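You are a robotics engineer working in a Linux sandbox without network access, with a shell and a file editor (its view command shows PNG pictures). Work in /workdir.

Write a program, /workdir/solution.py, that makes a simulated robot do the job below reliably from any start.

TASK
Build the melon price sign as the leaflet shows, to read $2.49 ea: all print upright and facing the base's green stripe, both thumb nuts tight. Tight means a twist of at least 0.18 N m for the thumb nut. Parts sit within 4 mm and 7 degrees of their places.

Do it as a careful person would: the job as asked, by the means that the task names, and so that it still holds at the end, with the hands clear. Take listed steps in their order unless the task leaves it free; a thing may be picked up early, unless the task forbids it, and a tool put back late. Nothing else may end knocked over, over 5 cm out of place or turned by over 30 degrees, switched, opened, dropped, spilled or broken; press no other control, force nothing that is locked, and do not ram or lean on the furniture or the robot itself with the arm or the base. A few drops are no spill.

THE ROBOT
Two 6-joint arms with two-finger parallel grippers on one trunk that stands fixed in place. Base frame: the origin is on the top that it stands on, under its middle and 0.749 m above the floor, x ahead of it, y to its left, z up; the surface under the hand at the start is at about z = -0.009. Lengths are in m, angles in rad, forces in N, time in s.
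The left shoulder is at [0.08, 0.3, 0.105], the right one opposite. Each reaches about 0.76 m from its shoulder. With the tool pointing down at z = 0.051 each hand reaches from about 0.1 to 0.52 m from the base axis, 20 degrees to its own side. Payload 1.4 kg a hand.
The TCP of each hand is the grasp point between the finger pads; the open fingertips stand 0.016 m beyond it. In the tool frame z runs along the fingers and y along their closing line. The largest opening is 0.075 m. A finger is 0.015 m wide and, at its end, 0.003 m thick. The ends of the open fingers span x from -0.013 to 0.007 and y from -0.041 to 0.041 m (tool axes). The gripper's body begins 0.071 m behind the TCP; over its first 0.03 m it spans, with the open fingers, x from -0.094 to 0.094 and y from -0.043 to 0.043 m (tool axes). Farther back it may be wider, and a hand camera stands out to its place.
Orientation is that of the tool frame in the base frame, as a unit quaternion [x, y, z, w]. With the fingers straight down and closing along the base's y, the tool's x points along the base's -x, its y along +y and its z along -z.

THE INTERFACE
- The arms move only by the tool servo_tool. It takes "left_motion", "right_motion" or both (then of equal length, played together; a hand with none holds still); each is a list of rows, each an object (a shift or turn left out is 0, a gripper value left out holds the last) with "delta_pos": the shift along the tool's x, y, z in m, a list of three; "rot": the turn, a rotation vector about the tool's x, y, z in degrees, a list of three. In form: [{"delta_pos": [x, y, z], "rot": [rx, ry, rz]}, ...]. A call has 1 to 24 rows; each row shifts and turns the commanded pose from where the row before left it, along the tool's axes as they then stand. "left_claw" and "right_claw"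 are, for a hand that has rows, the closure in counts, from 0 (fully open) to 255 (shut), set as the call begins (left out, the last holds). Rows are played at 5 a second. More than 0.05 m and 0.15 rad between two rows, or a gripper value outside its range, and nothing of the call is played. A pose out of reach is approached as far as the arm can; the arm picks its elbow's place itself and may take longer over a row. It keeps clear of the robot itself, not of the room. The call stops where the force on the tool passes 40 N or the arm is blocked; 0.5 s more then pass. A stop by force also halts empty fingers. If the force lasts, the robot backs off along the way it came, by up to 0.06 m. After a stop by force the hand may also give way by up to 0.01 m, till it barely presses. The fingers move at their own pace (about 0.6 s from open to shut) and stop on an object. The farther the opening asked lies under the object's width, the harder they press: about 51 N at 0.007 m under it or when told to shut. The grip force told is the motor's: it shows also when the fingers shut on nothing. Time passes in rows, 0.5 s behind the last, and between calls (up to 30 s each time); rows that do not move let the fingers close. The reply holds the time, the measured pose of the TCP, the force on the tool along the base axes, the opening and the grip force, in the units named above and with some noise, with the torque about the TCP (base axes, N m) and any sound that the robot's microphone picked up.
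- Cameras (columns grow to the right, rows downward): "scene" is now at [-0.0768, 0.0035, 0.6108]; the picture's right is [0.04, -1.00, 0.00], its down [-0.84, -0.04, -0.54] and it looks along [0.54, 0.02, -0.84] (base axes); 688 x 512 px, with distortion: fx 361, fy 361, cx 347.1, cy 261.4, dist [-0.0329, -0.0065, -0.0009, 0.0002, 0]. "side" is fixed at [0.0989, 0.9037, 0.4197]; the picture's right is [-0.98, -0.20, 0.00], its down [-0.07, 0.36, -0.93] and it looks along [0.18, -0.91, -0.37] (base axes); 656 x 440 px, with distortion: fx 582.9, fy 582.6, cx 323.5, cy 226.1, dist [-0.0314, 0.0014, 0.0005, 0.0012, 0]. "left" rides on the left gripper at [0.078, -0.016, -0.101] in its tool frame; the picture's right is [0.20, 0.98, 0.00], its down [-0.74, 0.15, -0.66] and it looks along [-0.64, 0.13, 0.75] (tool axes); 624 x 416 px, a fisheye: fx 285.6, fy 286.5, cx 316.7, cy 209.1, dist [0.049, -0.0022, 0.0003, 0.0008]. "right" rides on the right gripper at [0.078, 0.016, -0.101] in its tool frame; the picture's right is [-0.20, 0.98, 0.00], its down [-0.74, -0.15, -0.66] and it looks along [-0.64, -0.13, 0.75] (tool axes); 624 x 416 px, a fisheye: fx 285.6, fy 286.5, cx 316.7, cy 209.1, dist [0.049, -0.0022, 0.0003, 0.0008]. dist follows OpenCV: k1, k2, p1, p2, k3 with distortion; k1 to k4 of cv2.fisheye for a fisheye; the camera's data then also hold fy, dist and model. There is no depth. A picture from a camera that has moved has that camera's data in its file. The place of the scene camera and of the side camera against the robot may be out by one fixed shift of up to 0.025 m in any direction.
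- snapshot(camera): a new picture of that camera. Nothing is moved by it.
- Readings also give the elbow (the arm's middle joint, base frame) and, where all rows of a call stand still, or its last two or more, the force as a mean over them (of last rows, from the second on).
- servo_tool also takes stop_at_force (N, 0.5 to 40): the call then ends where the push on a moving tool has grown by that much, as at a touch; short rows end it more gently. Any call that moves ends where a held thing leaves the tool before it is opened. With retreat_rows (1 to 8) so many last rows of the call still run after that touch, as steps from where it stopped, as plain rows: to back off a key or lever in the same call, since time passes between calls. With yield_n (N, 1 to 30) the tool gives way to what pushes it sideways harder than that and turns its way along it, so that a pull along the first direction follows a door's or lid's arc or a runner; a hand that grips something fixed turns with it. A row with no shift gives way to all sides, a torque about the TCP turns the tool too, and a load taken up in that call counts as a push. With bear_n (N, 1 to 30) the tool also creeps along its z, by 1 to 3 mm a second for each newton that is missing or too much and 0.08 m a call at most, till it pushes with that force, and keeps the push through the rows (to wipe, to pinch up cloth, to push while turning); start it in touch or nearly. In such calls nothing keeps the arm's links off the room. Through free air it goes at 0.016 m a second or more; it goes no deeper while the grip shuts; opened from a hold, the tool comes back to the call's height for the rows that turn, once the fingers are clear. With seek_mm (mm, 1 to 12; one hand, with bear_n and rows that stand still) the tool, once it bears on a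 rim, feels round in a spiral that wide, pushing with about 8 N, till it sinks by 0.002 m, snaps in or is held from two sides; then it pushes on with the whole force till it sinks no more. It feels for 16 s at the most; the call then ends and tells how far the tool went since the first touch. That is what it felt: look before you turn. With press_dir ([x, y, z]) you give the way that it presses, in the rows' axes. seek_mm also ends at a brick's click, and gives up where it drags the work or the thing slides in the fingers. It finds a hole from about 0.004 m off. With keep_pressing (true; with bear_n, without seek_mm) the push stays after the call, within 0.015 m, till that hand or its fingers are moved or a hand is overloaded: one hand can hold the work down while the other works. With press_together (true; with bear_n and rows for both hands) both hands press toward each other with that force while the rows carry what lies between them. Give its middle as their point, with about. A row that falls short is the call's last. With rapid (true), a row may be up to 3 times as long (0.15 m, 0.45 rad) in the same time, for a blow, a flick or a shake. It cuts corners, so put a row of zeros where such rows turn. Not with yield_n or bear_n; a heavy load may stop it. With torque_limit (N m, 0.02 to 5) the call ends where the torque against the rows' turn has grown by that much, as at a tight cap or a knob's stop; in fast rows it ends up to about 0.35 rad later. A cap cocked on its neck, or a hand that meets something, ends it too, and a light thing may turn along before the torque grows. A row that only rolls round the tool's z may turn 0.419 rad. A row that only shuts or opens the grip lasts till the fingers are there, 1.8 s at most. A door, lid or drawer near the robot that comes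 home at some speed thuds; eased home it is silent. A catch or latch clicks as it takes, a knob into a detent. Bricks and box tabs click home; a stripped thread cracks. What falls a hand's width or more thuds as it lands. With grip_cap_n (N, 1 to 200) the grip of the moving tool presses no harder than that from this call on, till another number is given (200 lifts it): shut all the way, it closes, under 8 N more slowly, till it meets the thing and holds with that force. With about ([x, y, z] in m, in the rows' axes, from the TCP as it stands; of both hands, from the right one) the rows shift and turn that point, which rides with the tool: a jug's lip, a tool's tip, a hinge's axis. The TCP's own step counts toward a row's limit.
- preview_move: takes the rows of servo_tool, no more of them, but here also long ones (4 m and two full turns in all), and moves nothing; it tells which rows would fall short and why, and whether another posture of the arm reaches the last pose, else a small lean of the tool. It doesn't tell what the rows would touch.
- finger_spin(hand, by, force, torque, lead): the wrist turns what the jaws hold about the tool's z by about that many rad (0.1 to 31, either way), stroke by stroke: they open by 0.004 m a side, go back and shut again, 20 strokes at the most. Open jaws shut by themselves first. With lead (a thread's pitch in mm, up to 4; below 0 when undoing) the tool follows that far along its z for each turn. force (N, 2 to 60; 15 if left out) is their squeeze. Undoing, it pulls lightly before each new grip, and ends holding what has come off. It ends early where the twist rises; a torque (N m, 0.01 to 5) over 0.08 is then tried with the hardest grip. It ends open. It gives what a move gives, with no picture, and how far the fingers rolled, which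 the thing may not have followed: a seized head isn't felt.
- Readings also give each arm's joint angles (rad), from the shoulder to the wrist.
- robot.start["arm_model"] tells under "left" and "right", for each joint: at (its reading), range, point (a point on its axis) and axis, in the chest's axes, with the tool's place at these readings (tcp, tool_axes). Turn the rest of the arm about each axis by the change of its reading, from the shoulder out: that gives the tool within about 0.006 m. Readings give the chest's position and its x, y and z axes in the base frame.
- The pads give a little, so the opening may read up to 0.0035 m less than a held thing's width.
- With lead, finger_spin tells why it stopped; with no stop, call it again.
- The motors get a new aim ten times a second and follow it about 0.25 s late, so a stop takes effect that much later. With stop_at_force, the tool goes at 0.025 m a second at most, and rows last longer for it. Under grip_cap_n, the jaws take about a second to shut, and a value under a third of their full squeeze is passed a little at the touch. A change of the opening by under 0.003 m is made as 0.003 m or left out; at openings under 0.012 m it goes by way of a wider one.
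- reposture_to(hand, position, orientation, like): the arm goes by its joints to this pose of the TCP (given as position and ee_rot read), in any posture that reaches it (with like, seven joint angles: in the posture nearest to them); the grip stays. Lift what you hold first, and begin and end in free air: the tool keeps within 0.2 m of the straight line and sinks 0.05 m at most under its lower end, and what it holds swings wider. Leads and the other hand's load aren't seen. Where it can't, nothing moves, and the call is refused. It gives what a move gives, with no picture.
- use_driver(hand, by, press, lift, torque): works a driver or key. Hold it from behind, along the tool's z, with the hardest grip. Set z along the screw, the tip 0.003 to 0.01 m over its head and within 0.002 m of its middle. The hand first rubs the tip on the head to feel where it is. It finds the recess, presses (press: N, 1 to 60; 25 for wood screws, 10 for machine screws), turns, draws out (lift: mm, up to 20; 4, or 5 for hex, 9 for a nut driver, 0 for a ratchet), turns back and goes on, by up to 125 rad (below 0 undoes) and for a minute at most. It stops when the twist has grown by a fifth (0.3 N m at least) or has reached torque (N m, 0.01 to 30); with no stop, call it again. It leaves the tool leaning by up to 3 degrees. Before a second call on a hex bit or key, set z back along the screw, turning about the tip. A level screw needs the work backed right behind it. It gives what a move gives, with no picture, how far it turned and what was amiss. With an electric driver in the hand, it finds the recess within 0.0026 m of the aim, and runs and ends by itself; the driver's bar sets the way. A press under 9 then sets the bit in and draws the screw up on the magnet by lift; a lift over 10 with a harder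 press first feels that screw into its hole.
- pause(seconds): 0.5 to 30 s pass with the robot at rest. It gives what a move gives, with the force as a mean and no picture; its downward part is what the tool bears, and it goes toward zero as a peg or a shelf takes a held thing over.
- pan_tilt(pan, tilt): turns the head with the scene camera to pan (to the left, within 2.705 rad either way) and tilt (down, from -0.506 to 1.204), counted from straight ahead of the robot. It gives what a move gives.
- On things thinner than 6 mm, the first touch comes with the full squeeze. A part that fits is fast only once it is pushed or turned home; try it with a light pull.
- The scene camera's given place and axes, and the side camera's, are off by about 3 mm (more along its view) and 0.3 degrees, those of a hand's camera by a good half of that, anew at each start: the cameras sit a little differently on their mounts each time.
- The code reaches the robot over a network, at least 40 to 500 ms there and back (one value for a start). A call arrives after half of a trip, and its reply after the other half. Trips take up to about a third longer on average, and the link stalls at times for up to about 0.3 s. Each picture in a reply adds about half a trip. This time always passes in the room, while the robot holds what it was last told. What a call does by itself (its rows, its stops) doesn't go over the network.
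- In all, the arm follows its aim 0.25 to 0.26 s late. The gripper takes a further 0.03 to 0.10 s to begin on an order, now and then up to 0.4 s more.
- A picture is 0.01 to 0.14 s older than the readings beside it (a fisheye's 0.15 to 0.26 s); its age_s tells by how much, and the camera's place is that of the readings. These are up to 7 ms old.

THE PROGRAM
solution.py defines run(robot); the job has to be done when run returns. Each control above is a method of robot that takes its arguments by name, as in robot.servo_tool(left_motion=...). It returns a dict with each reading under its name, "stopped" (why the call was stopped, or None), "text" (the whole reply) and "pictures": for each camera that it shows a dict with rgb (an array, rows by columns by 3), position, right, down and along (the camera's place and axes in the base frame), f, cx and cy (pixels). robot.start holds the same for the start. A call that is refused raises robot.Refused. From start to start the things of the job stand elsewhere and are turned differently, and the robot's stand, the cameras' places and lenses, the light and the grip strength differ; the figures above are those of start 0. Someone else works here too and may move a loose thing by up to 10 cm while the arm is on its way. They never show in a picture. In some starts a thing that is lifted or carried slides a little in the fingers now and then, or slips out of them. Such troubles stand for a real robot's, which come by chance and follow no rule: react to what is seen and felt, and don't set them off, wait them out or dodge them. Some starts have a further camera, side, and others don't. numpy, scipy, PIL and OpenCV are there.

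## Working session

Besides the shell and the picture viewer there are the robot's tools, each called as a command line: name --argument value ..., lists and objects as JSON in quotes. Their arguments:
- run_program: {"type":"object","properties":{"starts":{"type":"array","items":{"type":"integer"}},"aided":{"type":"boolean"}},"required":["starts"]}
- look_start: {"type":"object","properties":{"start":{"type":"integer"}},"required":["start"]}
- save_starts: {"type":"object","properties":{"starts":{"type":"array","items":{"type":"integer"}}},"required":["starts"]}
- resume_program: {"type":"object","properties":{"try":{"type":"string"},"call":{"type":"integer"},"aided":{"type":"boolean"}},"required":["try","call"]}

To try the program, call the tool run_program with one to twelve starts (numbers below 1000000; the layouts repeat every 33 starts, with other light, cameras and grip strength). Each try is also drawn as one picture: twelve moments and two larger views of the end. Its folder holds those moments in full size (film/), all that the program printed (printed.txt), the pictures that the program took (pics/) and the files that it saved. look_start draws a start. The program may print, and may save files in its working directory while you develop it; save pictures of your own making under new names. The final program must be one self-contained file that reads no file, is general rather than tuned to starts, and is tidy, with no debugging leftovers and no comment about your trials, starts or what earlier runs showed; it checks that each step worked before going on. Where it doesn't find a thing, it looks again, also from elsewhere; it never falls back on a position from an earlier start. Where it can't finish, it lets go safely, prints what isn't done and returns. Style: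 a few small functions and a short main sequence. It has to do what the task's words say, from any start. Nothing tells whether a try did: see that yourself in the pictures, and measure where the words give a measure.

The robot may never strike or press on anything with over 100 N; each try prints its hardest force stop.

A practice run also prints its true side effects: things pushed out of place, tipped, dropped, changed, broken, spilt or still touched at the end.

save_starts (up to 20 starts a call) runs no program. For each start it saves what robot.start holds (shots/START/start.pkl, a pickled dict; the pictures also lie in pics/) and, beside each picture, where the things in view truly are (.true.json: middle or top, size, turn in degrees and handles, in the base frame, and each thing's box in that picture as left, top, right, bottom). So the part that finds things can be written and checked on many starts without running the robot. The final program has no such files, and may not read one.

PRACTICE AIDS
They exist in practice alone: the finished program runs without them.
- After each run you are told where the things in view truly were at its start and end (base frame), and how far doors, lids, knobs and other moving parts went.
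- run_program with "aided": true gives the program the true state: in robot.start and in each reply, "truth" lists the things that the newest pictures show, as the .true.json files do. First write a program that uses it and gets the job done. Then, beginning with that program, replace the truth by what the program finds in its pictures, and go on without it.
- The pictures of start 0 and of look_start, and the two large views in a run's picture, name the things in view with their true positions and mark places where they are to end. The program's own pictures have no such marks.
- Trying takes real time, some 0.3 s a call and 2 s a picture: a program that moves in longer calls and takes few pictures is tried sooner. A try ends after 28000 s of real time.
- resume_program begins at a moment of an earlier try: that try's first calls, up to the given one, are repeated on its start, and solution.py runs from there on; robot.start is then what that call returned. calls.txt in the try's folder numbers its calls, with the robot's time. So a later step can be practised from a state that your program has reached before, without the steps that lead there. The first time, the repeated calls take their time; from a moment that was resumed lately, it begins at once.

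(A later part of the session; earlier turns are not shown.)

```bash
cd /workdir && ls && wc -l src/*.py dev/*.py && cat mk.sh && cat src/a_geom.py src/b_shapes.py
```

```text
dev
ed
mk.sh
pics
runs
shots
solution.py
src
start0
view
    97 src/a_geom.py
   135 src/b_shapes.py
   200 src/c_belief.py
   198 src/d_vision.py
   129 src/e_motion.py
   151 src/f_plan.py
   241 src/h_task.py
    13 dev/a9.py
    34 dev/ba.py
    13 dev/cov.py
    39 dev/dry.py
    18 dev/ed.py
    15 dev/f0.py
    21 dev/fing.py
    12 dev/fr.py
    83 dev/hooks.py
    31 dev/k1.py
    49 dev/ke.py
    15 dev/ke2.py
    17 dev/kin0.py
    16 dev/lay.py
    35 dev/lib.py
     4 dev/m1.py
    28 dev/mont.py
    19 dev/o.py
    43 dev/p1.py
    62 dev/p2.py
    27 dev/p3.py
    38 dev/p4.py
    26 dev/p5.py
    41 dev/p6.py
    32 dev/reach.py
    23 dev/shape.py
    14 dev/show.py
   137 dev/v0.py
  2056 total
cat /workdir/src/*.py /workdir/dev/hooks.py /workdir/dev/$1.py > /workdir/solution.py
import collections
import itertools

import cv2
import numpy as np
from scipy.spatial.transform import Rotation

# ---------------------------------------------------------------- geometry

PI, MM = np.pi, .001
norm = np.linalg.norm
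inv = np.linalg.inv


def shift(x=0., y=0., z=0.):
    """Translation as a 4x4 pose; like the other helpers it takes arrays too."""
    p = np.stack(np.broadcast_arrays(x, y, z), -1)
    T = np.tile(np.eye(4), p.shape[:-1] + (1, 1))
    T[..., :3, 3] = p
    return T


def turn(axis, angle):
    """Rotation about the axis 'x', 'y' or 'z' as a 4x4 pose."""
    i, j = {'x': (1, 2), 'y': (2, 0), 'z': (0, 1)}[axis]
    T = np.tile(np.eye(4), np.shape(angle) + (1, 1))
    T[..., i, i] = T[..., j, j] = np.cos(angle)
    T[..., j, i] = np.sin(angle)
    T[..., i, j] = -T[..., j, i]
    return T


def twist(d):
    """Pose from a shift and a rotation vector."""
    T = np.eye(4)
    T[:3, 3], T[:3, :3] = d[:3], cv2.Rodrigues(np.array(d[3:], float))[0]
    return T


def untwist(T):
    return np.r_[T[:3, 3], Rotation.from_matrix(T[:3, :3]).as_rotvec()]


def adjoint(T):
    """Carries small twists from the frame T into the frame that T is given in."""
    A = np.zeros((6, 6))
    x, y, z = T[:3, 3]
    A[:3, :3] = A[3:, 3:] = T[:3, :3]
    A[:3, 3:] = np.array([[0, -z, y], [z, 0, -x], [-y, x, 0]]) @ T[:3, :3]
    return A


def apply(T, points):
    return points @ np.swapaxes(T[..., :3, :3], -1, -2) + T[..., None, :3, 3]


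# ---------------------------------------------------------------- arm kinematics

SIDE = {'left': 1, 'right': -1}
DOWN = np.diag([-1., 1, -1, 1])
LOW = np.array([-2.5, -1.5, .06, -1.53, -1.53, -2.06])
HIGH = np.array([2.5, 2.03, 3.03, 1.535, 1.53, 2.06])


def links(hand, q):
    """Frames of the six links and of the tool for joint angles q."""
    T = [shift(.06, .3 * SIDE[hand], .064) @ turn('z', q[..., 0])]
    for step in (shift(.02, 0, .041) @ turn('y', q[..., 1]),
                 shift(z=.264) @ turn('y', q[..., 2] - PI / 2),
                 shift(.245, 0, .06) @ turn('y', q[..., 3] - PI / 2),
                 shift(z=-.074) @ turn('x', q[..., 4]),
                 shift(z=-.035) @ turn('z', q[..., 5]),
                 shift(-.044, 0, -.1313) @ DOWN):
        T.append(T[-1] @ step)
    return T


def joints_for(hand, T):
    """Joint angles that put the tool at T; out of reach they lie beyond the limits."""
    wrist = (T @ [-.044, 0, -.1663, 1])[..., :3] - [.06, .3 * SIDE[hand], .105]
    pan = np.arctan2(wrist[..., 1], wrist[..., 0])
    M = turn('z', -pan) @ T @ DOWN
    pitch = np.arctan2(M[..., 0, 2], M[..., 2, 2])
    r = np.hypot(wrist[..., 0], wrist[..., 1]) - .02 + .074 * np.sin(pitch)
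    z = wrist[..., 2] + .074 * np.cos(pitch)
    upper, fore = .264, np.hypot(.245, .06)
    bend = np.arccos(np.clip((r * r + z * z - upper ** 2 - fore ** 2) / (2 * upper * fore), -1, 1))
    shoulder = np.arctan2(r, z) - np.arctan2(fore * np.sin(bend), upper + fore * np.cos(bend))
    elbow = bend + np.arctan2(.06, .245)
    return np.stack([pan, shoulder, elbow, pitch + PI - shoulder - elbow,
                     -np.arcsin(np.clip(M[..., 1, 2], -1, 1)),
                     np.arctan2(M[..., 1, 0], M[..., 1, 1])], -1)


def slack(q):
    """How far the joints are from their nearest limit."""
    return np.minimum(q - LOW, HIGH - q).min(-1)


def beads(a, b, radius, count):
    """A row of balls (x, y, z, radius), given in mm."""
    return np.c_[np.linspace(a, b, count), np.full(count, radius)] * MM


def finger_balls(depths):
    """Balls that fill a finger at these distances from its tip."""
    radii = np.interp(depths, [0, 31, 61], [1.4, 4.5, 11])
    return np.vstack([beads((7 - r, r, 16 - d), (1.3 * r - 5 - .88 * d, r, 16 - d), r, 2 + (d > 10))
                      for d, r in zip(depths, radii)])


FINGER = [finger_balls([1.5, 7, 13, 21, 31]),
          np.vstack([finger_balls([32, 44, 58]), beads((-6, 15, -57), (-82, 14, -61), 15, 4)])]
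LIMBS = [(0, beads((0, 0, -40), (15, 0, 40), 52, 3)),
         (1, beads((0, 0, 50), (0, 0, 264), 42, 5)),
         (2, beads((30, 0, 45), (190, 0, 60), 42, 4)),
         (3, np.vstack([beads((0, 0, 0), (62, 0, -74), 42, 3), beads((0, 0, -74), (0, 0, -74), 38, 1)])),
         (6, beads((-44, 0, -115), (-44, 0, -140), 36, 2)),
         (6, np.vstack([beads((-12, y, -85), (-80, y, -88), 22, 3) for y in (-26, 26)])),
         (6, beads((10, 0, -115), (55, 0, -112), 16, 3))]


def arm_balls(hand, opening):
    """The arm as convex groups of balls: a list of (link, balls)."""
    camera = np.array([[85, -17 * SIDE[hand], -109, 20]]) * MM
    return LIMBS + [(6, camera)] + [(6, (balls + [0, opening / 2, 0, 0]) * [1, s, 1, 1]) for balls in FINGER for s in (1, -1)]


# ---------------------------------------------------------------- shapes (mm)
# A part's origin is the middle of its foot; x runs along it, z up, the print faces -y.

SHARP, HOLE, ROUND = range(3)
UP = np.array([0, 0, 1.])
EDGE_NUMBERS = itertools.count()


def line(a, b, face, other_face, kind=SHARP, number=None):
    """Samples of an edge: point, step to the next, the two face normals, kind, edge number."""
    a, b = np.array(a, float) * MM, np.array(b, float) * MM
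    n = max(1, round(norm(b - a) / .0015))
    rest = np.r_[(b - a) / n, face, other_face, kind, next(EDGE_NUMBERS) if number is None else number]
    return np.c_[a + (np.arange(n)[:, None] + .5) / n * (b - a), np.tile(rest, (n, 1))]


def rect(w, d, x=0, y=0):
    return [(x + i * w / 2, y + j * d / 2) for i, j in ((-1, -1), (1, -1), (1, 1), (-1, 1))]


def arc(r, x=0, y=0, angles=range(0, 360, 20)):
    return [(x + r * np.cos(t), y + r * np.sin(t)) for t in np.radians(angles)]


def prism(outline, low, high, kind=SHARP, foot=True):
    """Edges of an upright prism with an anticlockwise outline."""
    corners = np.array(outline, float)
    sides = np.roll(corners, -1, 0) - corners
    normals = np.c_[sides[:, 1], -sides[:, 0], 0 * sides[:, 0]] / norm(sides, axis=1)[:, None]
    edges = []
    for i, (a, b) in enumerate(zip(corners, corners + sides)):
        edges += [line([*a, high], [*b, high], normals[i], UP),
                  line([*a, low], [*a, high], normals[i], normals[i - 1], kind)]
        edges += [line([*a, low], [*b, low], normals[i], -UP)] * foot
    return np.vstack(edges)


def hole(outline, z):
    return np.vstack([line([*a, z], [*b, z], UP, UP, HOLE) for a, b in zip(outline, outline[1:] + outline[:1])])


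def moved(edges, rotation):
    return np.c_[apply(rotation, edges[:, :12].reshape(-1, 3)).reshape(-1, 12), edges[:, 12:]]


def cutout(outline):
    """Edges of a standing 4 mm sheet."""
    return moved(prism(outline, -2, 2, ROUND), turn('x', PI / 2))


def box(w, d, low, high, x=0, y=0):
    return np.array([x, y, (low + high) / 2, w / 2, d / 2, (high - low) / 2]) * MM


class Shape:
    """Edges to look for, and boxes (middle, half size) that hide and obstruct."""

    def __init__(self, edges, boxes):
        self.edges, self.boxes = np.vstack(edges), np.array(boxes)
        self.size = np.ptp(self.edges[:, :3], axis=0)
        cells = np.unique(np.round(self.edges[:, :3] / .012), axis=0, return_index=True)[1]
        self.points = self.edges[cells, :3]


def block(w, d, h, holes=()):
    return Shape([prism(rect(w, d), 0, h)] + [hole(outline, h) for outline in holes], [box(w, d, 0, h)])


def post_shape():
    grooved = [(-12, -9), (12, -9), (12, -2.8), (5, -2.8), (5, 2.8), (12, 2.8), (12, 9), (-12, 9)]
    lower = prism(rect(24, 18), 0, 76.5)
    return Shape([lower[lower[:, 2] < .0764], prism(grooved, 76.5, 143, foot=False),
                  prism(arc(2.5, STUD, 0, range(0, 360, 36)), 143, 166, ROUND, foot=False)],
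                 [box(24, 18, 0, 76.5), box(17, 18, 0, 143, -3.5), box(5, 5, 143, 166, STUD)]
                 + [box(24, 6.2, 0, 143, 0, y) for y in (-5.9, 5.9)])


def star_outline():
    rays = [arc(24 if angle % 30 else 28, 0, 39.5, [angle])[0] for angle in range(-60, 241, 15)]
    return [(-12, 0), (12, 0)] + rays


FINGER_OUTLINE = np.array([(7, 59.2, -45), (7, 46.4, -15), (7, 40, 16), (7, 37.5, 16), (-4.9, 37.5, 16),
                           (-23.8, 37.8, -6), (-45.7, 39.5, -30)])
OPEN_FINGERS = Shape([line(a * [1, s, 1], b * [1, s, 1], UP, -UP)
                      for a, b in zip(FINGER_OUTLINE, FINGER_OUTLINE[1:]) for s in (1, -1)], [])
STUD = -2.5
BASE = block(274, 90, 24, [rect(38.6, 6.7, 41 * i) for i in range(-2, 3)] + [rect(25.2, 19.5, x) for x in (-116, 116)])
TILE = block(37, 5, 68)
POST = post_shape()
STRIP = block(220.5, 4, 17.6)
PANEL = block(220.5, 4, 47)
BAR = block(268, 20, 12, [outline for s in (-1, 1) for outline in (arc(4.4, 119 * s), rect(25.2, 5.2, 45 * s))])
NUT = Shape([prism(arc(12.7), 5, 15, ROUND), hole(arc(3.6, 0, 0, range(0, 360, 30)), 15)], [box(24, 24, 0, 15)])
MELON = Shape([cutout([(-12, 0), (12, 0)] + arc(32, 0, 44, np.r_[-68:1:17, 180:249:17]))],
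              [box(64, 4, 18, 44), box(24, 4, 0, 18)])
STAR = Shape([cutout(star_outline())], [box(54, 4, 15, 67), box(24, 4, 0, 15)])
TILE_HOLDER = Shape([prism(rect(220, 110), 0, 17.7), prism(rect(220, 41, 0, 34.5), 17.7, 50, foot=False)],
                    [box(220, 110, 0, 17.7), box(220, 41, 0, 50, 0, 34.5)])
POST_HOLDER = block(280, 60, 24)
PANEL_HOLDER = block(170, 90, 14)
LEAFLET = Shape([moved(prism(rect(420, 315, 0, 157.5), -1, 0), turn('x', 1.))],
                [box(420, 200 - y, 0, 1.56 * y + 45, 0, 100 + y / 2) for y in range(0, 160, 30)]
                + [box(3000, 100, 0, 1000, 0, 250)])
```

```bash
cd /workdir && cat src/c_belief.py src/d_vision.py
```

```text
# ---------------------------------------------------------------- what is where

class Setback(Exception):
    """A step did not work out and may be tried again."""


class Belief:
    """One Gaussian over all uncertain numbers: arm calibration, lenses, poses of things."""

    def __init__(self):
        self.mean, self.cov = np.zeros(0), np.zeros((0, 0))

    def add(self, sigma):
        at = np.arange(len(sigma)) + len(self.mean)
        self.mean, self.cov = np.pad(self.mean, (0, len(at))), np.pad(self.cov, (0, len(at)))
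        self.blur(at, np.diag(sigma))
        return at

    def blur(self, at, noise, keep=1.):
        """Lets the numbers fade to the share keep and adds the columns of noise as new doubt."""
        scale = np.ones(len(self.mean))
        scale[at] = keep
        self.mean, self.cov = self.mean * scale, self.cov * np.outer(scale, scale)
        self.cov[np.ix_(at, at)] += noise @ noise.T


def doubt(shifts, turns, frame=np.eye(4)):
    """Pose noise in mm and degrees along the axes of a frame."""
    return adjoint(frame) * np.r_[np.multiply(shifts, [MM] * 3), np.multiply(turns, [PI / 180] * 3)]


class Frame:
    """An uncertain pose that rides on its parent."""

    def __init__(self, belief, parent, local, noise):
        self.belief, self.at = belief, belief.add([0] * 6)
        self.attach(parent, local, noise)

    def attach(self, parent, local, noise):
        self.parent, self.rest = parent, local
        self.belief.blur(self.at, noise, keep=0)

    def loosen(self, noise):
        self.belief.blur(self.at, noise)

    def local(self):
        return self.rest @ twist(self.belief.mean[self.at])

    def pose(self):
        return self.parent.pose() @ self.local() if self.parent else self.local()

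    def sway(self):
        """The twist of this frame in the room per unit of each uncertain number."""
        J = self.parent.sway() if self.parent else np.zeros((6, len(self.belief.mean)))
        J[:, self.at] = adjoint(self.pose())
        return J


class Thing(Frame):
    def __init__(self, cell, name, shape, parent, local, noise):
        super().__init__(cell.belief, parent, local, noise)
        self.name, self.shape = name, shape
        cell.things[name] = self

    def root(self):
        """The thing on the table or in a hand that carries this one."""
        return self.parent.root() if isinstance(self.parent, Thing) else self

    def middle(self):
        return (self.pose() @ [0, 0, self.shape.size[2] / 2, 1])[:3]

    def solids(self):
        """Its boxes as (pose, half size)."""
        boxes = self.shape.boxes
        return list(zip(self.pose() @ shift(*boxes[:, :3].T), boxes[:, 3:]))


AXES = [2, 1, 1, 1, 0, 2]
MASSES = np.array([[0, 0, 0, 0], [0, 0, .13, 1.24], [.12, 0, .055, .85], [.05, 0, -.055, .46],
                   [0, 0, 0, .35], [-.005, 0, -.04, .5]])
OFFSET = np.array([.005, .008, .009, .035, .03, .04])
WOBBLE = np.array([.0015, .0007, .0008, .0015, .0018, .002])
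PLAY = np.array([.0027, .0002, 0, .0015, .0025, .0005])
SAG = np.array([0, .0007, .001, .008, .006, 0])
FRICTION = np.radians([.2, .5, .38, .3, .27, .28])
STILL = {'delta_pos': [0, 0, 0]}


class Arm:
    """One arm: its readings, its commanded pose, and the errors between readings and truth."""

    def __init__(self, cell, hand):
        self.cell, self.hand, belief, start = cell, hand, cell.belief, cell.robot.start
        self.foot = shift(.06, .3 * SIDE[hand])
        self.stand = Frame(belief, None, self.foot @ turn('y', -.015), doubt([7, 3, 1.5], [.2, .4, .2]))
        self.at = belief.add(np.r_[OFFSET, WOBBLE, PLAY / 2, SAG / 2])
        belief.mean[self.at[12:]] = np.r_[PLAY, SAG]
        self.q, self.lash, self.bias = np.zeros((3, 6))
        self.read(start)
        self.aim = links(hand, self.q)[-1]
        self.camera = Frame(belief, self, inv(self.aim) @ camera_pose(start['pictures'][hand]),
                            doubt([1.3, 1.3, 2], .2))
        self.lens = belief.add([.003, .8, .8])

    def read(self, reply):
        a, s = reply[self.hand + '_joint angles'], SIDE[self.hand]
        frames = links(self.hand, np.array([-s * a[0], a[1], a[3], a[4], s * (a[5] - PI / 2), s * a[6]]))
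        frames[-1][:3, 3] = reply[self.hand + '_position']
        step = joints_for(self.hand, frames[-1]) - self.q
        self.q = self.q + step
        self.opening = reply[self.hand + '_grip_width']
        self.torque = np.array(reply[self.hand + '_wrist_torque'])
        self.lash = np.clip(self.lash - step / .003, -1, 1)
        centres = np.array([apply(T, m[:3])[0] for T, m in zip(frames, MASSES)])
        load = np.array([np.cross(MASSES[j:, 3] @ (centres[j:] - frames[j][:3, 3]), -9.8 * UP)
                         @ frames[j][:3, AXES[j]] for j in range(6)])
        self.bend = np.hstack([np.eye(6), np.eye(6), np.diag(np.clip(40 * load + self.lash, -1, 1)), np.diag(load)])
        fresh = min(1, norm(step) / .5)
        self.cell.belief.blur(self.at[6:12], np.diag(WOBBLE) * (fresh + .2 * (norm(step) > .001)) ** .5, (1 - fresh) ** .5)

    def miss(self):
        return self.bend @ self.cell.belief.mean[self.at]

    def frames(self, q):
        """True link frames at the readings q."""
        root = self.stand.pose() @ inv(self.foot)
        return [root @ T for T in links(self.hand, q + self.miss())]

    def joints(self, T):
        """Readings at which the tool truly is at T."""
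        return joints_for(self.hand, self.foot @ inv(self.stand.pose()) @ T) - self.miss()

    def pose(self):
        return self.frames(self.q)[-1]

    def jacobian(self):
        return np.stack([adjoint(T)[:, 3 + k] for T, k in zip(self.frames(self.q), AXES)], 1)

    def sway(self):
        J = self.stand.sway()
        J[:, self.at] = self.jacobian() @ self.bend
        return J

    def balls(self, q, opening):
        """Groups of (centres in the room, radii)."""
        frames = self.frames(q)
        return [(apply(frames[link], balls[:, :3]), balls[:, 3]) for link, balls in arm_balls(self.hand, opening)]

    def other(self):
        return next(arm for arm in self.cell.arms if arm is not self)

    def held(self):
        return next((thing for thing in self.cell.things.values() if thing.parent is self), None)

    def play(self, rows, **options):
        """Runs rows; returns why they were stopped, if they were."""
        for i in range(0, len(rows), 24):
            reply = self.cell.robot.servo_tool(**{self.hand + '_motion': rows[i:i + 24]}, **options)
            self.cell.read(reply)
            if reply['stopped']:
                self.aim = links(self.hand, self.q)[-1]
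                return reply['stopped']

    def drive(self, path, pace=1., **options):
        """Commands straight joint moves through the points of a path."""
        rows = []
        for goal in path:
            begin = joints_for(self.hand, self.aim)
            probe = links(self.hand, np.linspace(begin, goal, 9))[-1]
            steps = np.array([untwist(step) for step in inv(probe[:-1]) @ probe[1:]])
            count = 8 * max(norm(steps[:, :3], axis=1).max() / .04, norm(steps[:, 3:], axis=1).max() / .14) / pace
            for T in links(self.hand, np.linspace(begin, goal, int(count) + 2)[1:])[-1]:
                step, self.aim = untwist(inv(self.aim) @ T), T
                rows.append({'delta_pos': step[:3].tolist(), 'rot': np.degrees(step[3:]).tolist()})
            rows += [STILL] * int(count * pace > 1)
        stopped = self.play(rows, **options)
        if stopped:
            raise Setback(stopped)

    def grip(self, opening, wait=2):
        self.play([STILL] * wait, **{self.hand + '_claw': int(np.clip(round(255 * (1 - opening / .075)), 0, 255))})


class Cell:
    """The robot and all that is known of the table in front of it."""

    def __init__(self, robot):
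        self.robot, self.belief, self.things = robot, Belief(), {}
        self.random = np.random.default_rng(0)
        self.table = Frame(self.belief, None, shift(z=-.006), doubt([0, 0, 4], 0))
        self.arms = [Arm(self, hand) for hand in SIDE]

    def read(self, reply):
        for arm in self.arms:
            arm.read(reply)

    def family(self, thing):
        return [other for other in self.things.values() if other.root() is thing.root()]


# ---------------------------------------------------------------- measuring with edges

def camera_pose(picture):
    T = shift(*picture['position'])
    T[:3, :3] = Rotation.from_matrix(np.transpose([picture[k] for k in ('right', 'down', 'along')])).as_matrix()
    return T


def hidden(eye, points, thing, own):
    """Which points the thing hides from the eye; own marks those that lie on the thing itself."""
    found = np.zeros(len(points), bool)
    for T, half in thing.solids():
        origin, rays = (eye - T[:3, 3]) @ T[:3, :3], (points - eye) @ T[:3, :3] + 1e-12
        a, b = (-half + 2e-4 - origin) / rays, (half - 2e-4 - origin) / rays
        enter, leave = np.minimum(a, b).max(1), np.maximum(a, b).min(1)
        found |= (0 < enter) & (enter < leave) & (np.where(own, leave, enter) < 1)
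    return found


class View:
    """What a hand's camera is expected to show from where it is now."""

    def __init__(self, arm):
        self.arm, self.cell = arm, arm.cell
        self.data = arm.cell.robot.start['pictures'][arm.hand]
        self.limit = self.sight_limit()

    def project(self, points):
        """Pixels of points given in the camera's frame."""
        zoom, dx, dy = self.cell.belief.mean[self.arm.lens]
        r = np.hypot(points[..., 0], points[..., 1]) + 1e-12
        angle = np.arctan2(r, points[..., 2])
        scale = self.data['f'] * (1 + zoom) * angle * np.polyval([*self.data['dist'][::-1], 1], angle ** 2) / r
        return points[..., :2] * scale[..., None] + [self.data['cx'] + dx, self.data['cy'] + dy]

    def sight_limit(self):
        """For each pixel, how far the camera sees before the robot is in the way."""
        limit = np.zeros(self.data['rgb'].shape[:2], np.float32)
        cv2.circle(limit, (round(self.data['cx']), round(self.data['cy'])), round(1.14 * self.data['f']), 9, -1)
        limit[[0, -1]] = limit[:, [0, -1]] = 0
        to_camera, hulls = inv(self.arm.camera.pose()), []
        for arm in self.cell.arms:
            for centres, radii in arm.balls(arm.q, arm.opening):
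                points = apply(to_camera, (centres[:, None] + radii[:, None, None] * SPHERE).reshape(-1, 3))
                points = points[points[:, 2] > np.maximum(.3 * norm(points, axis=1), .035)]
                if len(points) > 2:
                    hulls.append((norm(points, axis=1).min(), cv2.convexHull(self.project(points).round().astype(np.int32))))
        for distance, hull in sorted(hulls, key=lambda item: -item[0]):
            cover = cv2.fillConvexPoly(np.full_like(limit, 9), hull, float(distance))
            np.minimum(limit, cover, out=limit)
        return cv2.erode(limit, np.ones((5, 5), np.uint8))

    def pixels(self, points):
        """Pixels of points of the room, and whether the robot leaves them in sight."""
        local = apply(inv(self.arm.camera.pose()), points)
        pixels = self.project(local)
        index = np.clip(pixels, 0, np.array(self.limit.shape[::-1]) - 1).astype(int)
        return pixels, self.limit[index[..., 1], index[..., 0]] > norm(local, axis=-1)

    def edges(self, things):
        """Visible edge samples: pixel, normal, kind, edge number, owner, pixel shift per uncertain number."""
        camera, camera_sway, found = self.arm.camera.pose(), self.arm.camera.sway(), []
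        to_camera, eye = inv(camera), camera[:3, 3]
        for owner, thing in enumerate(things):
            T, edges = thing.pose(), thing.shape.edges
            points = apply(T, edges[:, :3])
            facing = (edges[:, 6:12].reshape(-1, 2, 3) @ ((eye - points) @ T[:3, :3])[..., None])[..., 0] > 0
            pixels, keep = self.pixels(points)
            keep &= facing.any(1) & ~(facing.all(1) & (edges[:, 12] == ROUND))
            along = self.project(apply(to_camera @ T, edges[:, :3] + edges[:, 3:6])) - pixels
            length = norm(along, axis=1) + 1e-9
            keep &= np.diff(np.floor(np.cumsum(np.minimum(length / (2 if thing.parent in self.cell.arms else 4), 1) * keep)), prepend=0) > 0
            points, pixels, normals = points[keep], pixels[keep], (along[:, ::-1] * [-1, 1] / length[:, None])[keep]
            nudged = self.project(apply(to_camera, points[:, None] + 1e-5 * np.eye(3))) - pixels[:, None]
            slope = (nudged @ normals[..., None])[..., 0] / 1e-5
            H = np.c_[slope, np.cross(points, slope)] @ (thing.sway() - camera_sway)
            H[:, self.arm.lens] = np.c_[((pixels - [self.data['cx'], self.data['cy']]) * normals).sum(1), normals]
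            found.append(np.c_[points, pixels, normals, edges[keep, 12:], np.full(len(H), owner), H])
        found = np.vstack(found)
        for thing in self.cell.things.values():
            if len(found):
                found = found[~hidden(eye, found[:, :3], thing, thing in things and found[:, 9] == things.index(thing))]
        return found[:, 3:5], found[:, 5:7], *found[:, 7:10].T.astype(int), found[:, 10:]


SPHERE = np.array([p / norm(p) for p in itertools.product((-1, 0, 1), repeat=3) if any(p)])


def best_fit(A, offsets, weights, starts, widths):
    """Soft matching of predicted edges to candidate offsets from many starts; returns the best."""
    for width in widths:
        pull = weights * np.exp(-.5 * ((offsets - (starts @ A.T)[..., None]) / width) ** 2)
        total = pull.sum(2) + .15
        trust, target = 1 - .15 / total, (pull * offsets).sum(2) / total
        stiffness = max(2 * width, 1) ** 2 * np.eye(A.shape[1]) + (A.T * trust[:, None]) @ A
        starts = np.linalg.solve(stiffness, (target @ A)[..., None])[..., 0]
    best = np.argmax(np.log(total).sum(1) - (starts ** 2).sum(1))
    return starts[best], trust[best], target[best] / (trust[best] + 1e-9)


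class Photo(View):
    """A new picture of a hand's camera."""

    def __init__(self, arm):
        arm.cell.read(arm.cell.robot.pause(seconds=.5))
        super().__init__(arm)
        self.rgb = arm.cell.robot.snapshot(camera=arm.hand)['pictures'][arm.hand]['rgb']
        self.light = cv2.GaussianBlur(255 * (self.rgb.astype(np.float32) / 255) ** 2.2, (0, 0), .6)
        self.expected, self.found = collections.Counter(), collections.Counter()

    def contrasts(self, pixels, normals, kinds, reach):
        """Offsets and weights of the strongest steps in colour along each normal."""
        steps = np.arange(-reach - 1.5, reach + 1.6, .5)
        lines = pixels[:, None] + steps[:, None] * normals[:, None]
        side = normals[:, None, ::-1] * [1, -1]
        colour = np.mean([cv2.remap(self.light, (lines + k * side).astype(np.float32), None, cv2.INTER_LINEAR,
                                    borderMode=cv2.BORDER_REPLICATE) for k in range(-2, 3)], 0)
        change = colour[:, 2:] - colour[:, :-2]
        size = np.sqrt((change ** 2).mean(2)) * ((kinds[:, None] != HOLE) | (change.sum(2) > 0))
        a, b, c = size[:, :-2], size[:, 1:-1], size[:, 2:]
        strength = ((b > a) & (b >= c)) * b / np.sqrt(colour[:, 2:-2].mean(2) + 20)
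        offsets = steps[2:-2] + np.clip(.25 * (a - c) / np.minimum(a - 2 * b + c, -1e-6), -1, 1)
        best = np.arange(len(pixels))[:, None], np.argsort(-strength, 1)[:, :6 if reach > 5 else 2]
        return offsets[best], strength[best] ** 3 / (strength[best] ** 3 + .027)

    def match(self, things, least=.45):
        """Fits the edges of things to the picture; the belief keeps the fit if enough of them are there."""
        belief = self.cell.belief
        pixels, normals, kinds, numbers, owners, H = self.edges(things)
        if len(H) < 10:
            return 0
        prior, root = belief.mean, np.linalg.cholesky(belief.cov + 1e-13 * np.eye(len(belief.cov)))
        widest = min(36, 3 * np.percentile(norm(H @ root, axis=1), 90) + 1)
        z = np.zeros(len(prior))
        for stage, reach in enumerate([r for r in (widest, widest / 4, widest / 10) if r > 2.5] + [2]):
            if stage:
                belief.mean = prior + root @ z
                pixels, normals, kinds, numbers, owners, H = self.edges(things)
                belief.mean = prior
                if len(H) < 10:
                    return 0
            A = H @ root
            offsets, weights = self.contrasts(pixels, normals, kinds, reach)
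            offsets += (A @ z)[:, None]
            some = slice(None, None, 1 + len(A) // 250 * (reach > 4))
            power, modes = (part[..., -24:] for part in np.linalg.eigh(A.T @ A / len(A)))
            scatter = self.cell.random.normal(size=(80 if reach > 10 else 25 if reach > 4 else 1, 24))
            scatter[0] = 0
            starts = z @ modes + scatter / np.sqrt(1 + bool(stage) * np.abs(power) * (4 / reach) ** 2)
            widths = np.geomspace(max(reach / 4.5, .8), max(reach / 24, .7), 8 if reach > 4 else 4)
            fit, trust, target = best_fit(A[some] @ modes, offsets[some], weights[some], starts, widths)
            z = modes @ fit
        for owner, thing in enumerate(things):
            self.expected[thing], self.found[thing] = np.sum(owners == owner), np.sum(trust[owners == owner] > .5)
        share = np.mean(trust > .5)
        if share > least:
            weight = trust / (.2 + .06 * np.bincount(numbers, trust)[numbers])
            spread = inv(np.eye(len(z)) + A.T * weight @ A)
            belief.mean, belief.cov = prior + root @ spread @ (A.T * weight @ target), root @ spread @ root.T
        return share

    def share(self, thing):
        return self.found[thing] / max(self.expected[thing], 10)

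    def match_loosely(self, thing, things, noise):
        """Like match, but lets the thing have moved by the noise where that explains clearly more edges."""
        belief, outcomes = self.cell.belief, []
        prior = belief.mean, belief.cov
        for handicap in (0, 3):
            belief.mean, belief.cov = prior
            thing.loosen(noise * bool(handicap))
            share = self.match(things)
            count = sum(self.expected[t] for t in things)
            missing = (1 - share) * count * (1.3 if handicap else 1) + handicap
            if not handicap or (share > .6 and count > .7 * outcomes[0][1]):
                outcomes.append((missing, count, belief.mean, belief.cov, self.expected.copy(), self.found.copy()))
            if missing < 4 or count < 25:
                break
        _, _, belief.mean, belief.cov, self.expected, self.found = min(outcomes, key=lambda outcome: outcome[0])
        if len(outcomes) > 1 and outcomes[1][0] < outcomes[0][0]:
            note('   moved', thing.name, np.array([o[:2] for o in outcomes]).ravel(), 1000 * (belief.mean - prior[0])[thing.at])

    def match_all(self):
        roots = [thing for thing in self.cell.things.values() if thing.root() is thing]
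        sizes = {thing: len(self.edges(self.cell.family(thing))[0]) for thing in roots}
        for thing in sorted(filter(sizes.get, roots), key=sizes.get, reverse=True):
            if thing.parent in self.cell.arms:
                self.match_loosely(thing, [thing], doubt([3, .2, 3], [.7, 4, .7], inv(thing.local())))
            else:
                self.match(self.cell.family(thing))
        return self


def look(arm):
    """Takes a picture and corrects the belief with all known things that it shows."""
    return Photo(arm).match_all()
```

```bash
cd /workdir && cat src/e_motion.py src/f_plan.py
```

```text
# ---------------------------------------------------------------- moving without touching

PARK = np.array([0, -.6, 1.45, 1.48, 0, 0])
MAST = np.vstack([beads((0, 0, 10), (0, 0, 50), 58, 2), beads((-5, 0, 110), (-130, 0, 600), 35, 10)])


class Room:
    """All that an arm must keep clear of. Spared things are left out; postures are those of the other arm."""

    def __init__(self, arm, spared=(), postures=None):
        self.arm, self.load, cell = arm, arm.held(), arm.cell
        solids = [(cell.table.pose() @ shift(z=-.1), np.array([2, 2, .1]))]
        solids += [(other.foot, np.array([.04, .1, .002])) for other in cell.arms]
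        solids += [s for thing in cell.things.values() if thing not in (self.load, *spared) for s in thing.solids()]
        self.poses, self.halves = inv([T for T, _ in solids]), np.array([half for _, half in solids])
        other = arm.other()
        groups = other.balls(other.q, 0)[:1]
        groups += [group for q in ([other.q] if postures is None else postures) for group in other.balls(q, other.opening)]
        self.posts = np.vstack([MAST, np.column_stack(joined(groups))])

    def gaps(self, centres, radii):
        """Clearance of each ball from the surroundings."""
        gap = ball_gaps(centres, radii, self.posts[:, :3], self.posts[:, 3])
        points = np.ascontiguousarray(centres.reshape(-1, 3).T)
        for T, half in zip(self.poses, self.halves):
            outside = np.maximum(np.abs(T[:3, :3] @ points + T[:3, 3:]) - half[:, None], 0)
            gap = np.minimum(gap, np.sqrt((outside ** 2).sum(0)).reshape(gap.shape) - radii)
        return gap

    def check(self, q, opening, loaded=False):
        """Centres and clearances of the arm's balls, for a list of readings q."""
        groups = self.arm.balls(q, opening)
        if loaded and self.load:
            points = self.load.shape.points
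            groups.append((apply(self.arm.frames(q)[-1] @ self.load.local(), points), np.full(len(points), .002)))
        (centres, radii), outer = joined(groups[1:]), joined(groups[4:])
        gap = self.gaps(centres, radii)
        own = gap[:, -len(outer[1]):]
        np.minimum(own, ball_gaps(*outer, *joined(groups[:3])) + .005, out=own)
        return centres, gap

    def clearance(self, q, opening, loaded=False):
        return self.check(q, opening, loaded)[1].min(1) if len(q) else np.zeros(0)


def joined(groups):
    return np.concatenate([c for c, _ in groups], -2), np.concatenate([r for _, r in groups])


def ball_gaps(centres, radii, others, other_radii):
    square = ((centres ** 2).sum(-1)[..., None] + (others ** 2).sum(-1)[..., None, :]
              - 2 * centres @ np.swapaxes(others, -1, -2))
    return (np.sqrt(np.abs(square)) - other_radii).min(-1) - radii


def route(arm, goal):
    """A joint path to the goal that keeps a margin, which may shrink only toward its two ends."""
    room, random = Room(arm), arm.cell.random
    end_centres, end_gaps = room.check(np.array([arm.q, goal]), arm.opening, True)

    def free(a, b):
        for step in (.2, .025):
            centres, gaps = room.check(np.linspace(a, b, int(np.abs(b - a).max() / step) + 3), arm.opening, True)
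            away = norm(centres[:, None] - end_centres, axis=-1)
            if (gaps < np.minimum(margin, (.7 * end_gaps - .001 + .15 * away).min(1))).any():
                return False
        return True

    margin = .025
    if free(arm.q, goal):
        return [goal]
    trees = [[[arm.q]], [[goal]]]
    for attempt in range(500):
        margin, boldness = .025 - attempt * 3e-5, min(1, .15 + attempt / 80)
        via = arm.q + np.clip(random.uniform(-.3, 1.3), 0, 1) * (goal - arm.q)
        via[1:5] += random.uniform(0, boldness) * (PARK - via)[1:5]
        via = np.clip(via + random.normal(0, .4 * boldness * random.random(), 6), LOW + .03, HIGH - .03)
        reached = []
        for tree in trees:
            nearest = sorted(tree, key=lambda path: norm(path[-1] - via))[:3]
            reached.append(next((path + [via] for path in nearest if free(path[-1], via)), None))
            tree += filter(None, reached[-1:])
        if all(reached):
            rest, path = reached[0] + reached[1][-2::-1], []
            while len(rest) > 1:
                rest = rest[next(k for k in range(len(rest) - 1, 0, -1) if k == 1 or free(rest[0], rest[k])):]
                path.append(rest[0])
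            return path
    raise Setback(f'no free way for the {arm.hand} arm')


def travel(arm, q):
    path = [arm.q] + route(arm, np.clip(q, LOW, HIGH))
    arm.bias *= .3
    arm.drive(path[1:-1] + [np.clip(path[-1] + lead(arm, path[-1] - path[-2]), LOW, HIGH)])


def lead(arm, step):
    """How far the command must run ahead for the joints to make this step against their friction."""
    return FRICTION * np.clip(step / .002, -1, 1) + arm.bias


def park(arm):
    if np.abs(arm.q - PARK)[:5].max() > .1:
        travel(arm, np.r_[PARK[:5], arm.q[5] if not arm.held() else 0])


def steer(arm, T, pace=.4):
    """Moves the tool in a straight line to a pose close by."""
    move, ahead = untwist(inv(arm.pose()) @ T), lead(arm, arm.joints(T) - arm.q)
    shares = np.linspace(0, 1, int(max(norm(move[:3]) / .015, norm(move[3:]) / .13)) + 2)[1:]
    arm.drive([np.clip(arm.joints(arm.pose() @ twist(move * u)) + ahead, LOW, HIGH) for u in shares], pace)


def learn(arm, T, gain=.4):
    """Remembers by how much the joints fell short of the tool pose T."""
    arm.bias = np.clip(arm.bias + gain * (arm.joints(T) - arm.q), -.015, .015)


def settle(arm, target, tolerance=.001, tries=4):
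    """Steers until the tool is at the pose that target() gives."""
    for _ in range(tries):
        error = untwist(inv(arm.pose()) @ target())
        if norm(error[:3]) + .03 * norm(error[3:]) < tolerance:
            break
        steer(arm, target())
        learn(arm, target())


# ---------------------------------------------------------------- choosing grasps

PAD = shift(-.004, 0, .006)
STANDOFF = shift(z=-.04)
SPARE = .018
GRIP_SPOTS = {
    TILE: [(0, 57, 0), (-8, 58, .4), (8, 58, .4), (0, 34, 1), (0, 12, 1)],
    POST: [(0, 125, .2), (0, 95, 0), (0, 60, .2), (0, 25, 1)],
    STRIP: [(0, 13, .5), (-45, 13, 0), (45, 13, 0), (0, 18, 1.5), (-45, 18, 1), (45, 18, 1)],
    PANEL: [(0, 28, .5), (-45, 28, 0), (45, 28, 0), (-45, 40, 1), (45, 40, 1)],
    BAR: [(0, 13, 0), (-50, 13, .5), (50, 13, .5)],
    NUT: [(0, 13, 0), (-3, 13, .3), (3, 13, .3), (0, 4, 1)],
    MELON: [(0, 29, 0), (-20, 35, 1), (20, 35, 1), (0, 10, 1)],
    STAR: [(0, 42, 0), (-15, 42, .7), (15, 42, .7), (0, 55, .3), (0, 12, 1)]}


def grasps_of(shape):
    """Tool poses in the part's frame, with the gripped width and a cost for each."""
    faces = [(np.eye(4), shape.size[1])]
    faces += [(turn('z', PI / 2), shape.size[0])] * (shape is POST)
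    faces += [(turn('z', a), shape.size[0]) for a in np.radians(range(20, 180, 20))] * (shape is NUT)
    found = [(shift(z=z * MM) @ face @ shift(x * MM) @ turn('z', flip) @ turn('y', tilt) @ DOWN @ inv(PAD), width, cost)
             for x, z, cost in GRIP_SPOTS[shape] for face, width in faces for flip in (0, PI)
             for tilt in np.radians(np.r_[-45:46:5, 52.5:100:7.5, -52.5:-100:-7.5, 120:241:20])]
    poses, widths, costs = map(np.array, zip(*found))
    body = np.vstack([balls for link, balls in arm_balls('left', 0)[:-4] if link == 6])
    outside = np.abs(apply(poses, body[:, :3])[:, :, None] - shape.boxes[:, :3]) - shape.boxes[:, 3:]
    fits = (norm(np.maximum(outside, 0), axis=-1).min(-1) - body[:, 3]).min(-1) > .004
    return poses[fits], widths[fits], costs[fits]


def strain(room, stages):
    """Cost of each grasp from joint limits and clearance over stages (tool poses, openings); inf if it can't be."""
    joints = [room.arm.joints(tools) for tools, _ in stages]
    spare = np.min([slack(q) for q in joints], 0)
    cost = np.where(spare > .035, (np.maximum(.2 - spare, 0) / .1) ** 2, np.inf)
    cost += (np.maximum(np.abs(joints[0][:, 4]) - .8, 0) / .4) ** 2 + (np.maximum(.8 - joints[0][:, 2], 0) / .3) ** 2
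    gap = np.full(len(cost), .008)
    for q, (_, openings) in zip(joints, stages):
        for opening in np.unique(openings):
            some = np.isfinite(cost) & (openings == opening) & (gap > .001)
            gap[some] = np.minimum(gap[some], room.clearance(q[some], opening))
    return np.where(gap > .001, cost + ((.008 - gap) / .004) ** 2, np.inf)


def handling_cost(arm, part, T, rise, poses, widths):
    """Cost of each grasp for taking the part from the pose T, or leaving it there, with a straight rise."""
    tools = T @ poses
    stages = [(tools, widths), (tools, widths + SPARE), (tools @ STANDOFF, widths + SPARE),
              (shift(z=rise) @ tools, widths)]
    return strain(Room(arm, [part], postures=[]), stages) + np.arccos(np.clip(-tools[:, 2, 2], -1, 1)) ** 2


def meeting_places(cell):
    """Poses between the arms at which a part might change hands."""
    places = shift(*cell.random.uniform([.24, -.08, .2], [.4, .08, .38], (700, 3)).T)
    places[:, :3, :3] = Rotation.random(700, random_state=1).as_matrix()
    return places


def hand_over_costs(arms, poses, widths, places):
    """Cost of a hand-over between each left and each right grasp, and the joint slack of each at each place."""
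    hands, spare = [], []
    for arm, tools, width in zip(arms, poses, widths):
        balls = np.array([np.vstack([b for link, b in arm_balls(arm.hand, w + .004) if link == 6]) for w in width])
        hands.append((apply(tools, balls[..., :3]), balls[0, :, 3] + .25 * np.maximum(-balls[0, :, 2], 0)))
        q = arm.joints(places @ tools[:, None])
        spare.append(np.minimum(slack(q), np.minimum(1.4 - np.abs(q[..., 4]), q[..., 2] - .5)))
    gap = np.array([ball_gaps(*hands[1], centres, hands[0][1]).min(1) for centres in hands[0][0]])
    chances = (spare[0] > .2).astype(float) @ (spare[1] > .2).T
    cost = 5 + (np.maximum(.02 - gap, 0) / .007) ** 2 + 10 / (chances + 1)
    return np.where((gap > .005) & (chances > 3), cost, np.inf), spare


def plan(cell, job):
    """The cheapest chain of (arm, grasp, width) from where the part is to its seat, and which seat."""
    part, (poses, widths, costs) = job.part, grasps_of(job.part.shape)
    holder = part.parent if part.parent in cell.arms else None
    if holder:
        poses, widths, costs = np.r_[poses, [inv(part.local())]], np.r_[widths, holder.opening], np.r_[costs, 0]
    begin, finish = [], []
    for arm in cell.arms:
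        finish.append([handling_cost(arm, part, job.seat() @ turn('z', a), job.depth + job.rise, poses, widths) + costs
                       for a in job.turns])
        begin.append(np.r_[np.full(len(poses) - 1, np.inf), 0 if arm is holder else np.inf] if holder else
                     handling_cost(arm, part, part.pose(), LIFT, poses, widths) + costs)
    begin, turns, finish = np.array(begin), np.argmin(finish, 1), np.min(finish, 1)
    chain = [np.unravel_index(np.argmin(begin + finish), begin.shape)]
    if (begin + finish).min() > begin.min() + finish.min() + 5:
        chain = chain_of_hands(cell, poses, widths, begin, finish)
    if not np.isfinite(begin[chain[0]] + finish[chain[-1]]):
        raise Setback(f'no grasp for the {part.name}')
    job.turn = job.turns[turns[chain[-1]]]
    return [(cell.arms[side], poses[k], widths[k]) for side, k in chain]


def chain_of_hands(cell, poses, widths, begin, finish):
    """Shortest way over hand-overs; returns a list of (side, grasp number)."""
    chosen = [np.unique(np.r_[np.argsort(begin[side])[:60], np.argsort(finish[side])[:60],
                              cell.random.choice(len(poses), 90)]) for side in (0, 1)]
    across = hand_over_costs(cell.arms, [poses[k] for k in chosen], [widths[k] for k in chosen], meeting_places(cell))[0]
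    nodes = [(side, k) for side in (0, 1) for k in chosen[side]]
    steps, n = np.full((len(nodes),) * 2, np.inf), len(across)
    steps[:n, n:], steps[n:, :n] = across, across.T
    last = to_go = np.array([finish[node] for node in nodes])
    for _ in range(3):
        to_go = np.minimum(to_go, (steps + to_go).min(1))
    chain = [np.argmin([begin[node] for node in nodes] + to_go)]
    while to_go[chain[-1]] < last[chain[-1]]:
        chain.append(np.argmin(steps[chain[-1]] + to_go))
    return [nodes[i] for i in chain]


LIFT = .035


def viewpoints(arm, focus, postures=None):
    """Readings at which the arm is well clear and its camera has the point in view."""
    random, count = arm.cell.random, 6000
    cameras = np.tile(np.eye(4), (count, 1, 1))
    cameras[:, :3, :3] = Rotation.from_quat(random.normal(size=(count, 4))).as_matrix()
    aside = turn('y', random.uniform(-.6, .6, count)) @ turn('x', random.uniform(-.5, -.1, count))
    q = arm.joints(shift(*focus) @ cameras @ shift(z=-random.uniform(.14, .36, count)) @ aside @ inv(arm.camera.local()))
    q = q[(slack(q) > .08) & (np.abs(q[:, 4]) < 1.2) & (q[:, 2] > .5)]
    return q[Room(arm, postures=postures).clearance(q, .075) > .025]


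def doubt_after(arm, q, things, wanted):
    """Variance left in the wanted combinations of numbers after a picture of things from the readings q."""
    here, arm.q = arm.q, q
    *_, numbers, _, H = View(arm).edges(things)
    arm.q = here
    cov = 9 * arm.cell.belief.cov + 1e-7 * np.eye(H.shape[1])
    information = inv(cov) + H.T / (.2 + .06 * np.bincount(numbers)[numbers]) @ H
    return np.trace(wanted @ np.linalg.solve(information, wanted.T))


def take_view(arm, things, focus, wanted, postures=None):
    """Moves the empty hand to where its camera tells most about the wanted numbers."""
    choices = viewpoints(arm, focus, postures)[:60]
    if not len(choices):
        raise Setback(f'no view of the {things[0].name}')
    arm.grip(.075, wait=1)
    travel(arm, min(choices, key=lambda q: doubt_after(arm, q, things, wanted)))


def point_sway(frame, point):
    """How a point of the room that rides on the frame shifts with the uncertain numbers."""
    return (adjoint(shift(*-point)) @ frame.sway())[:3]
```

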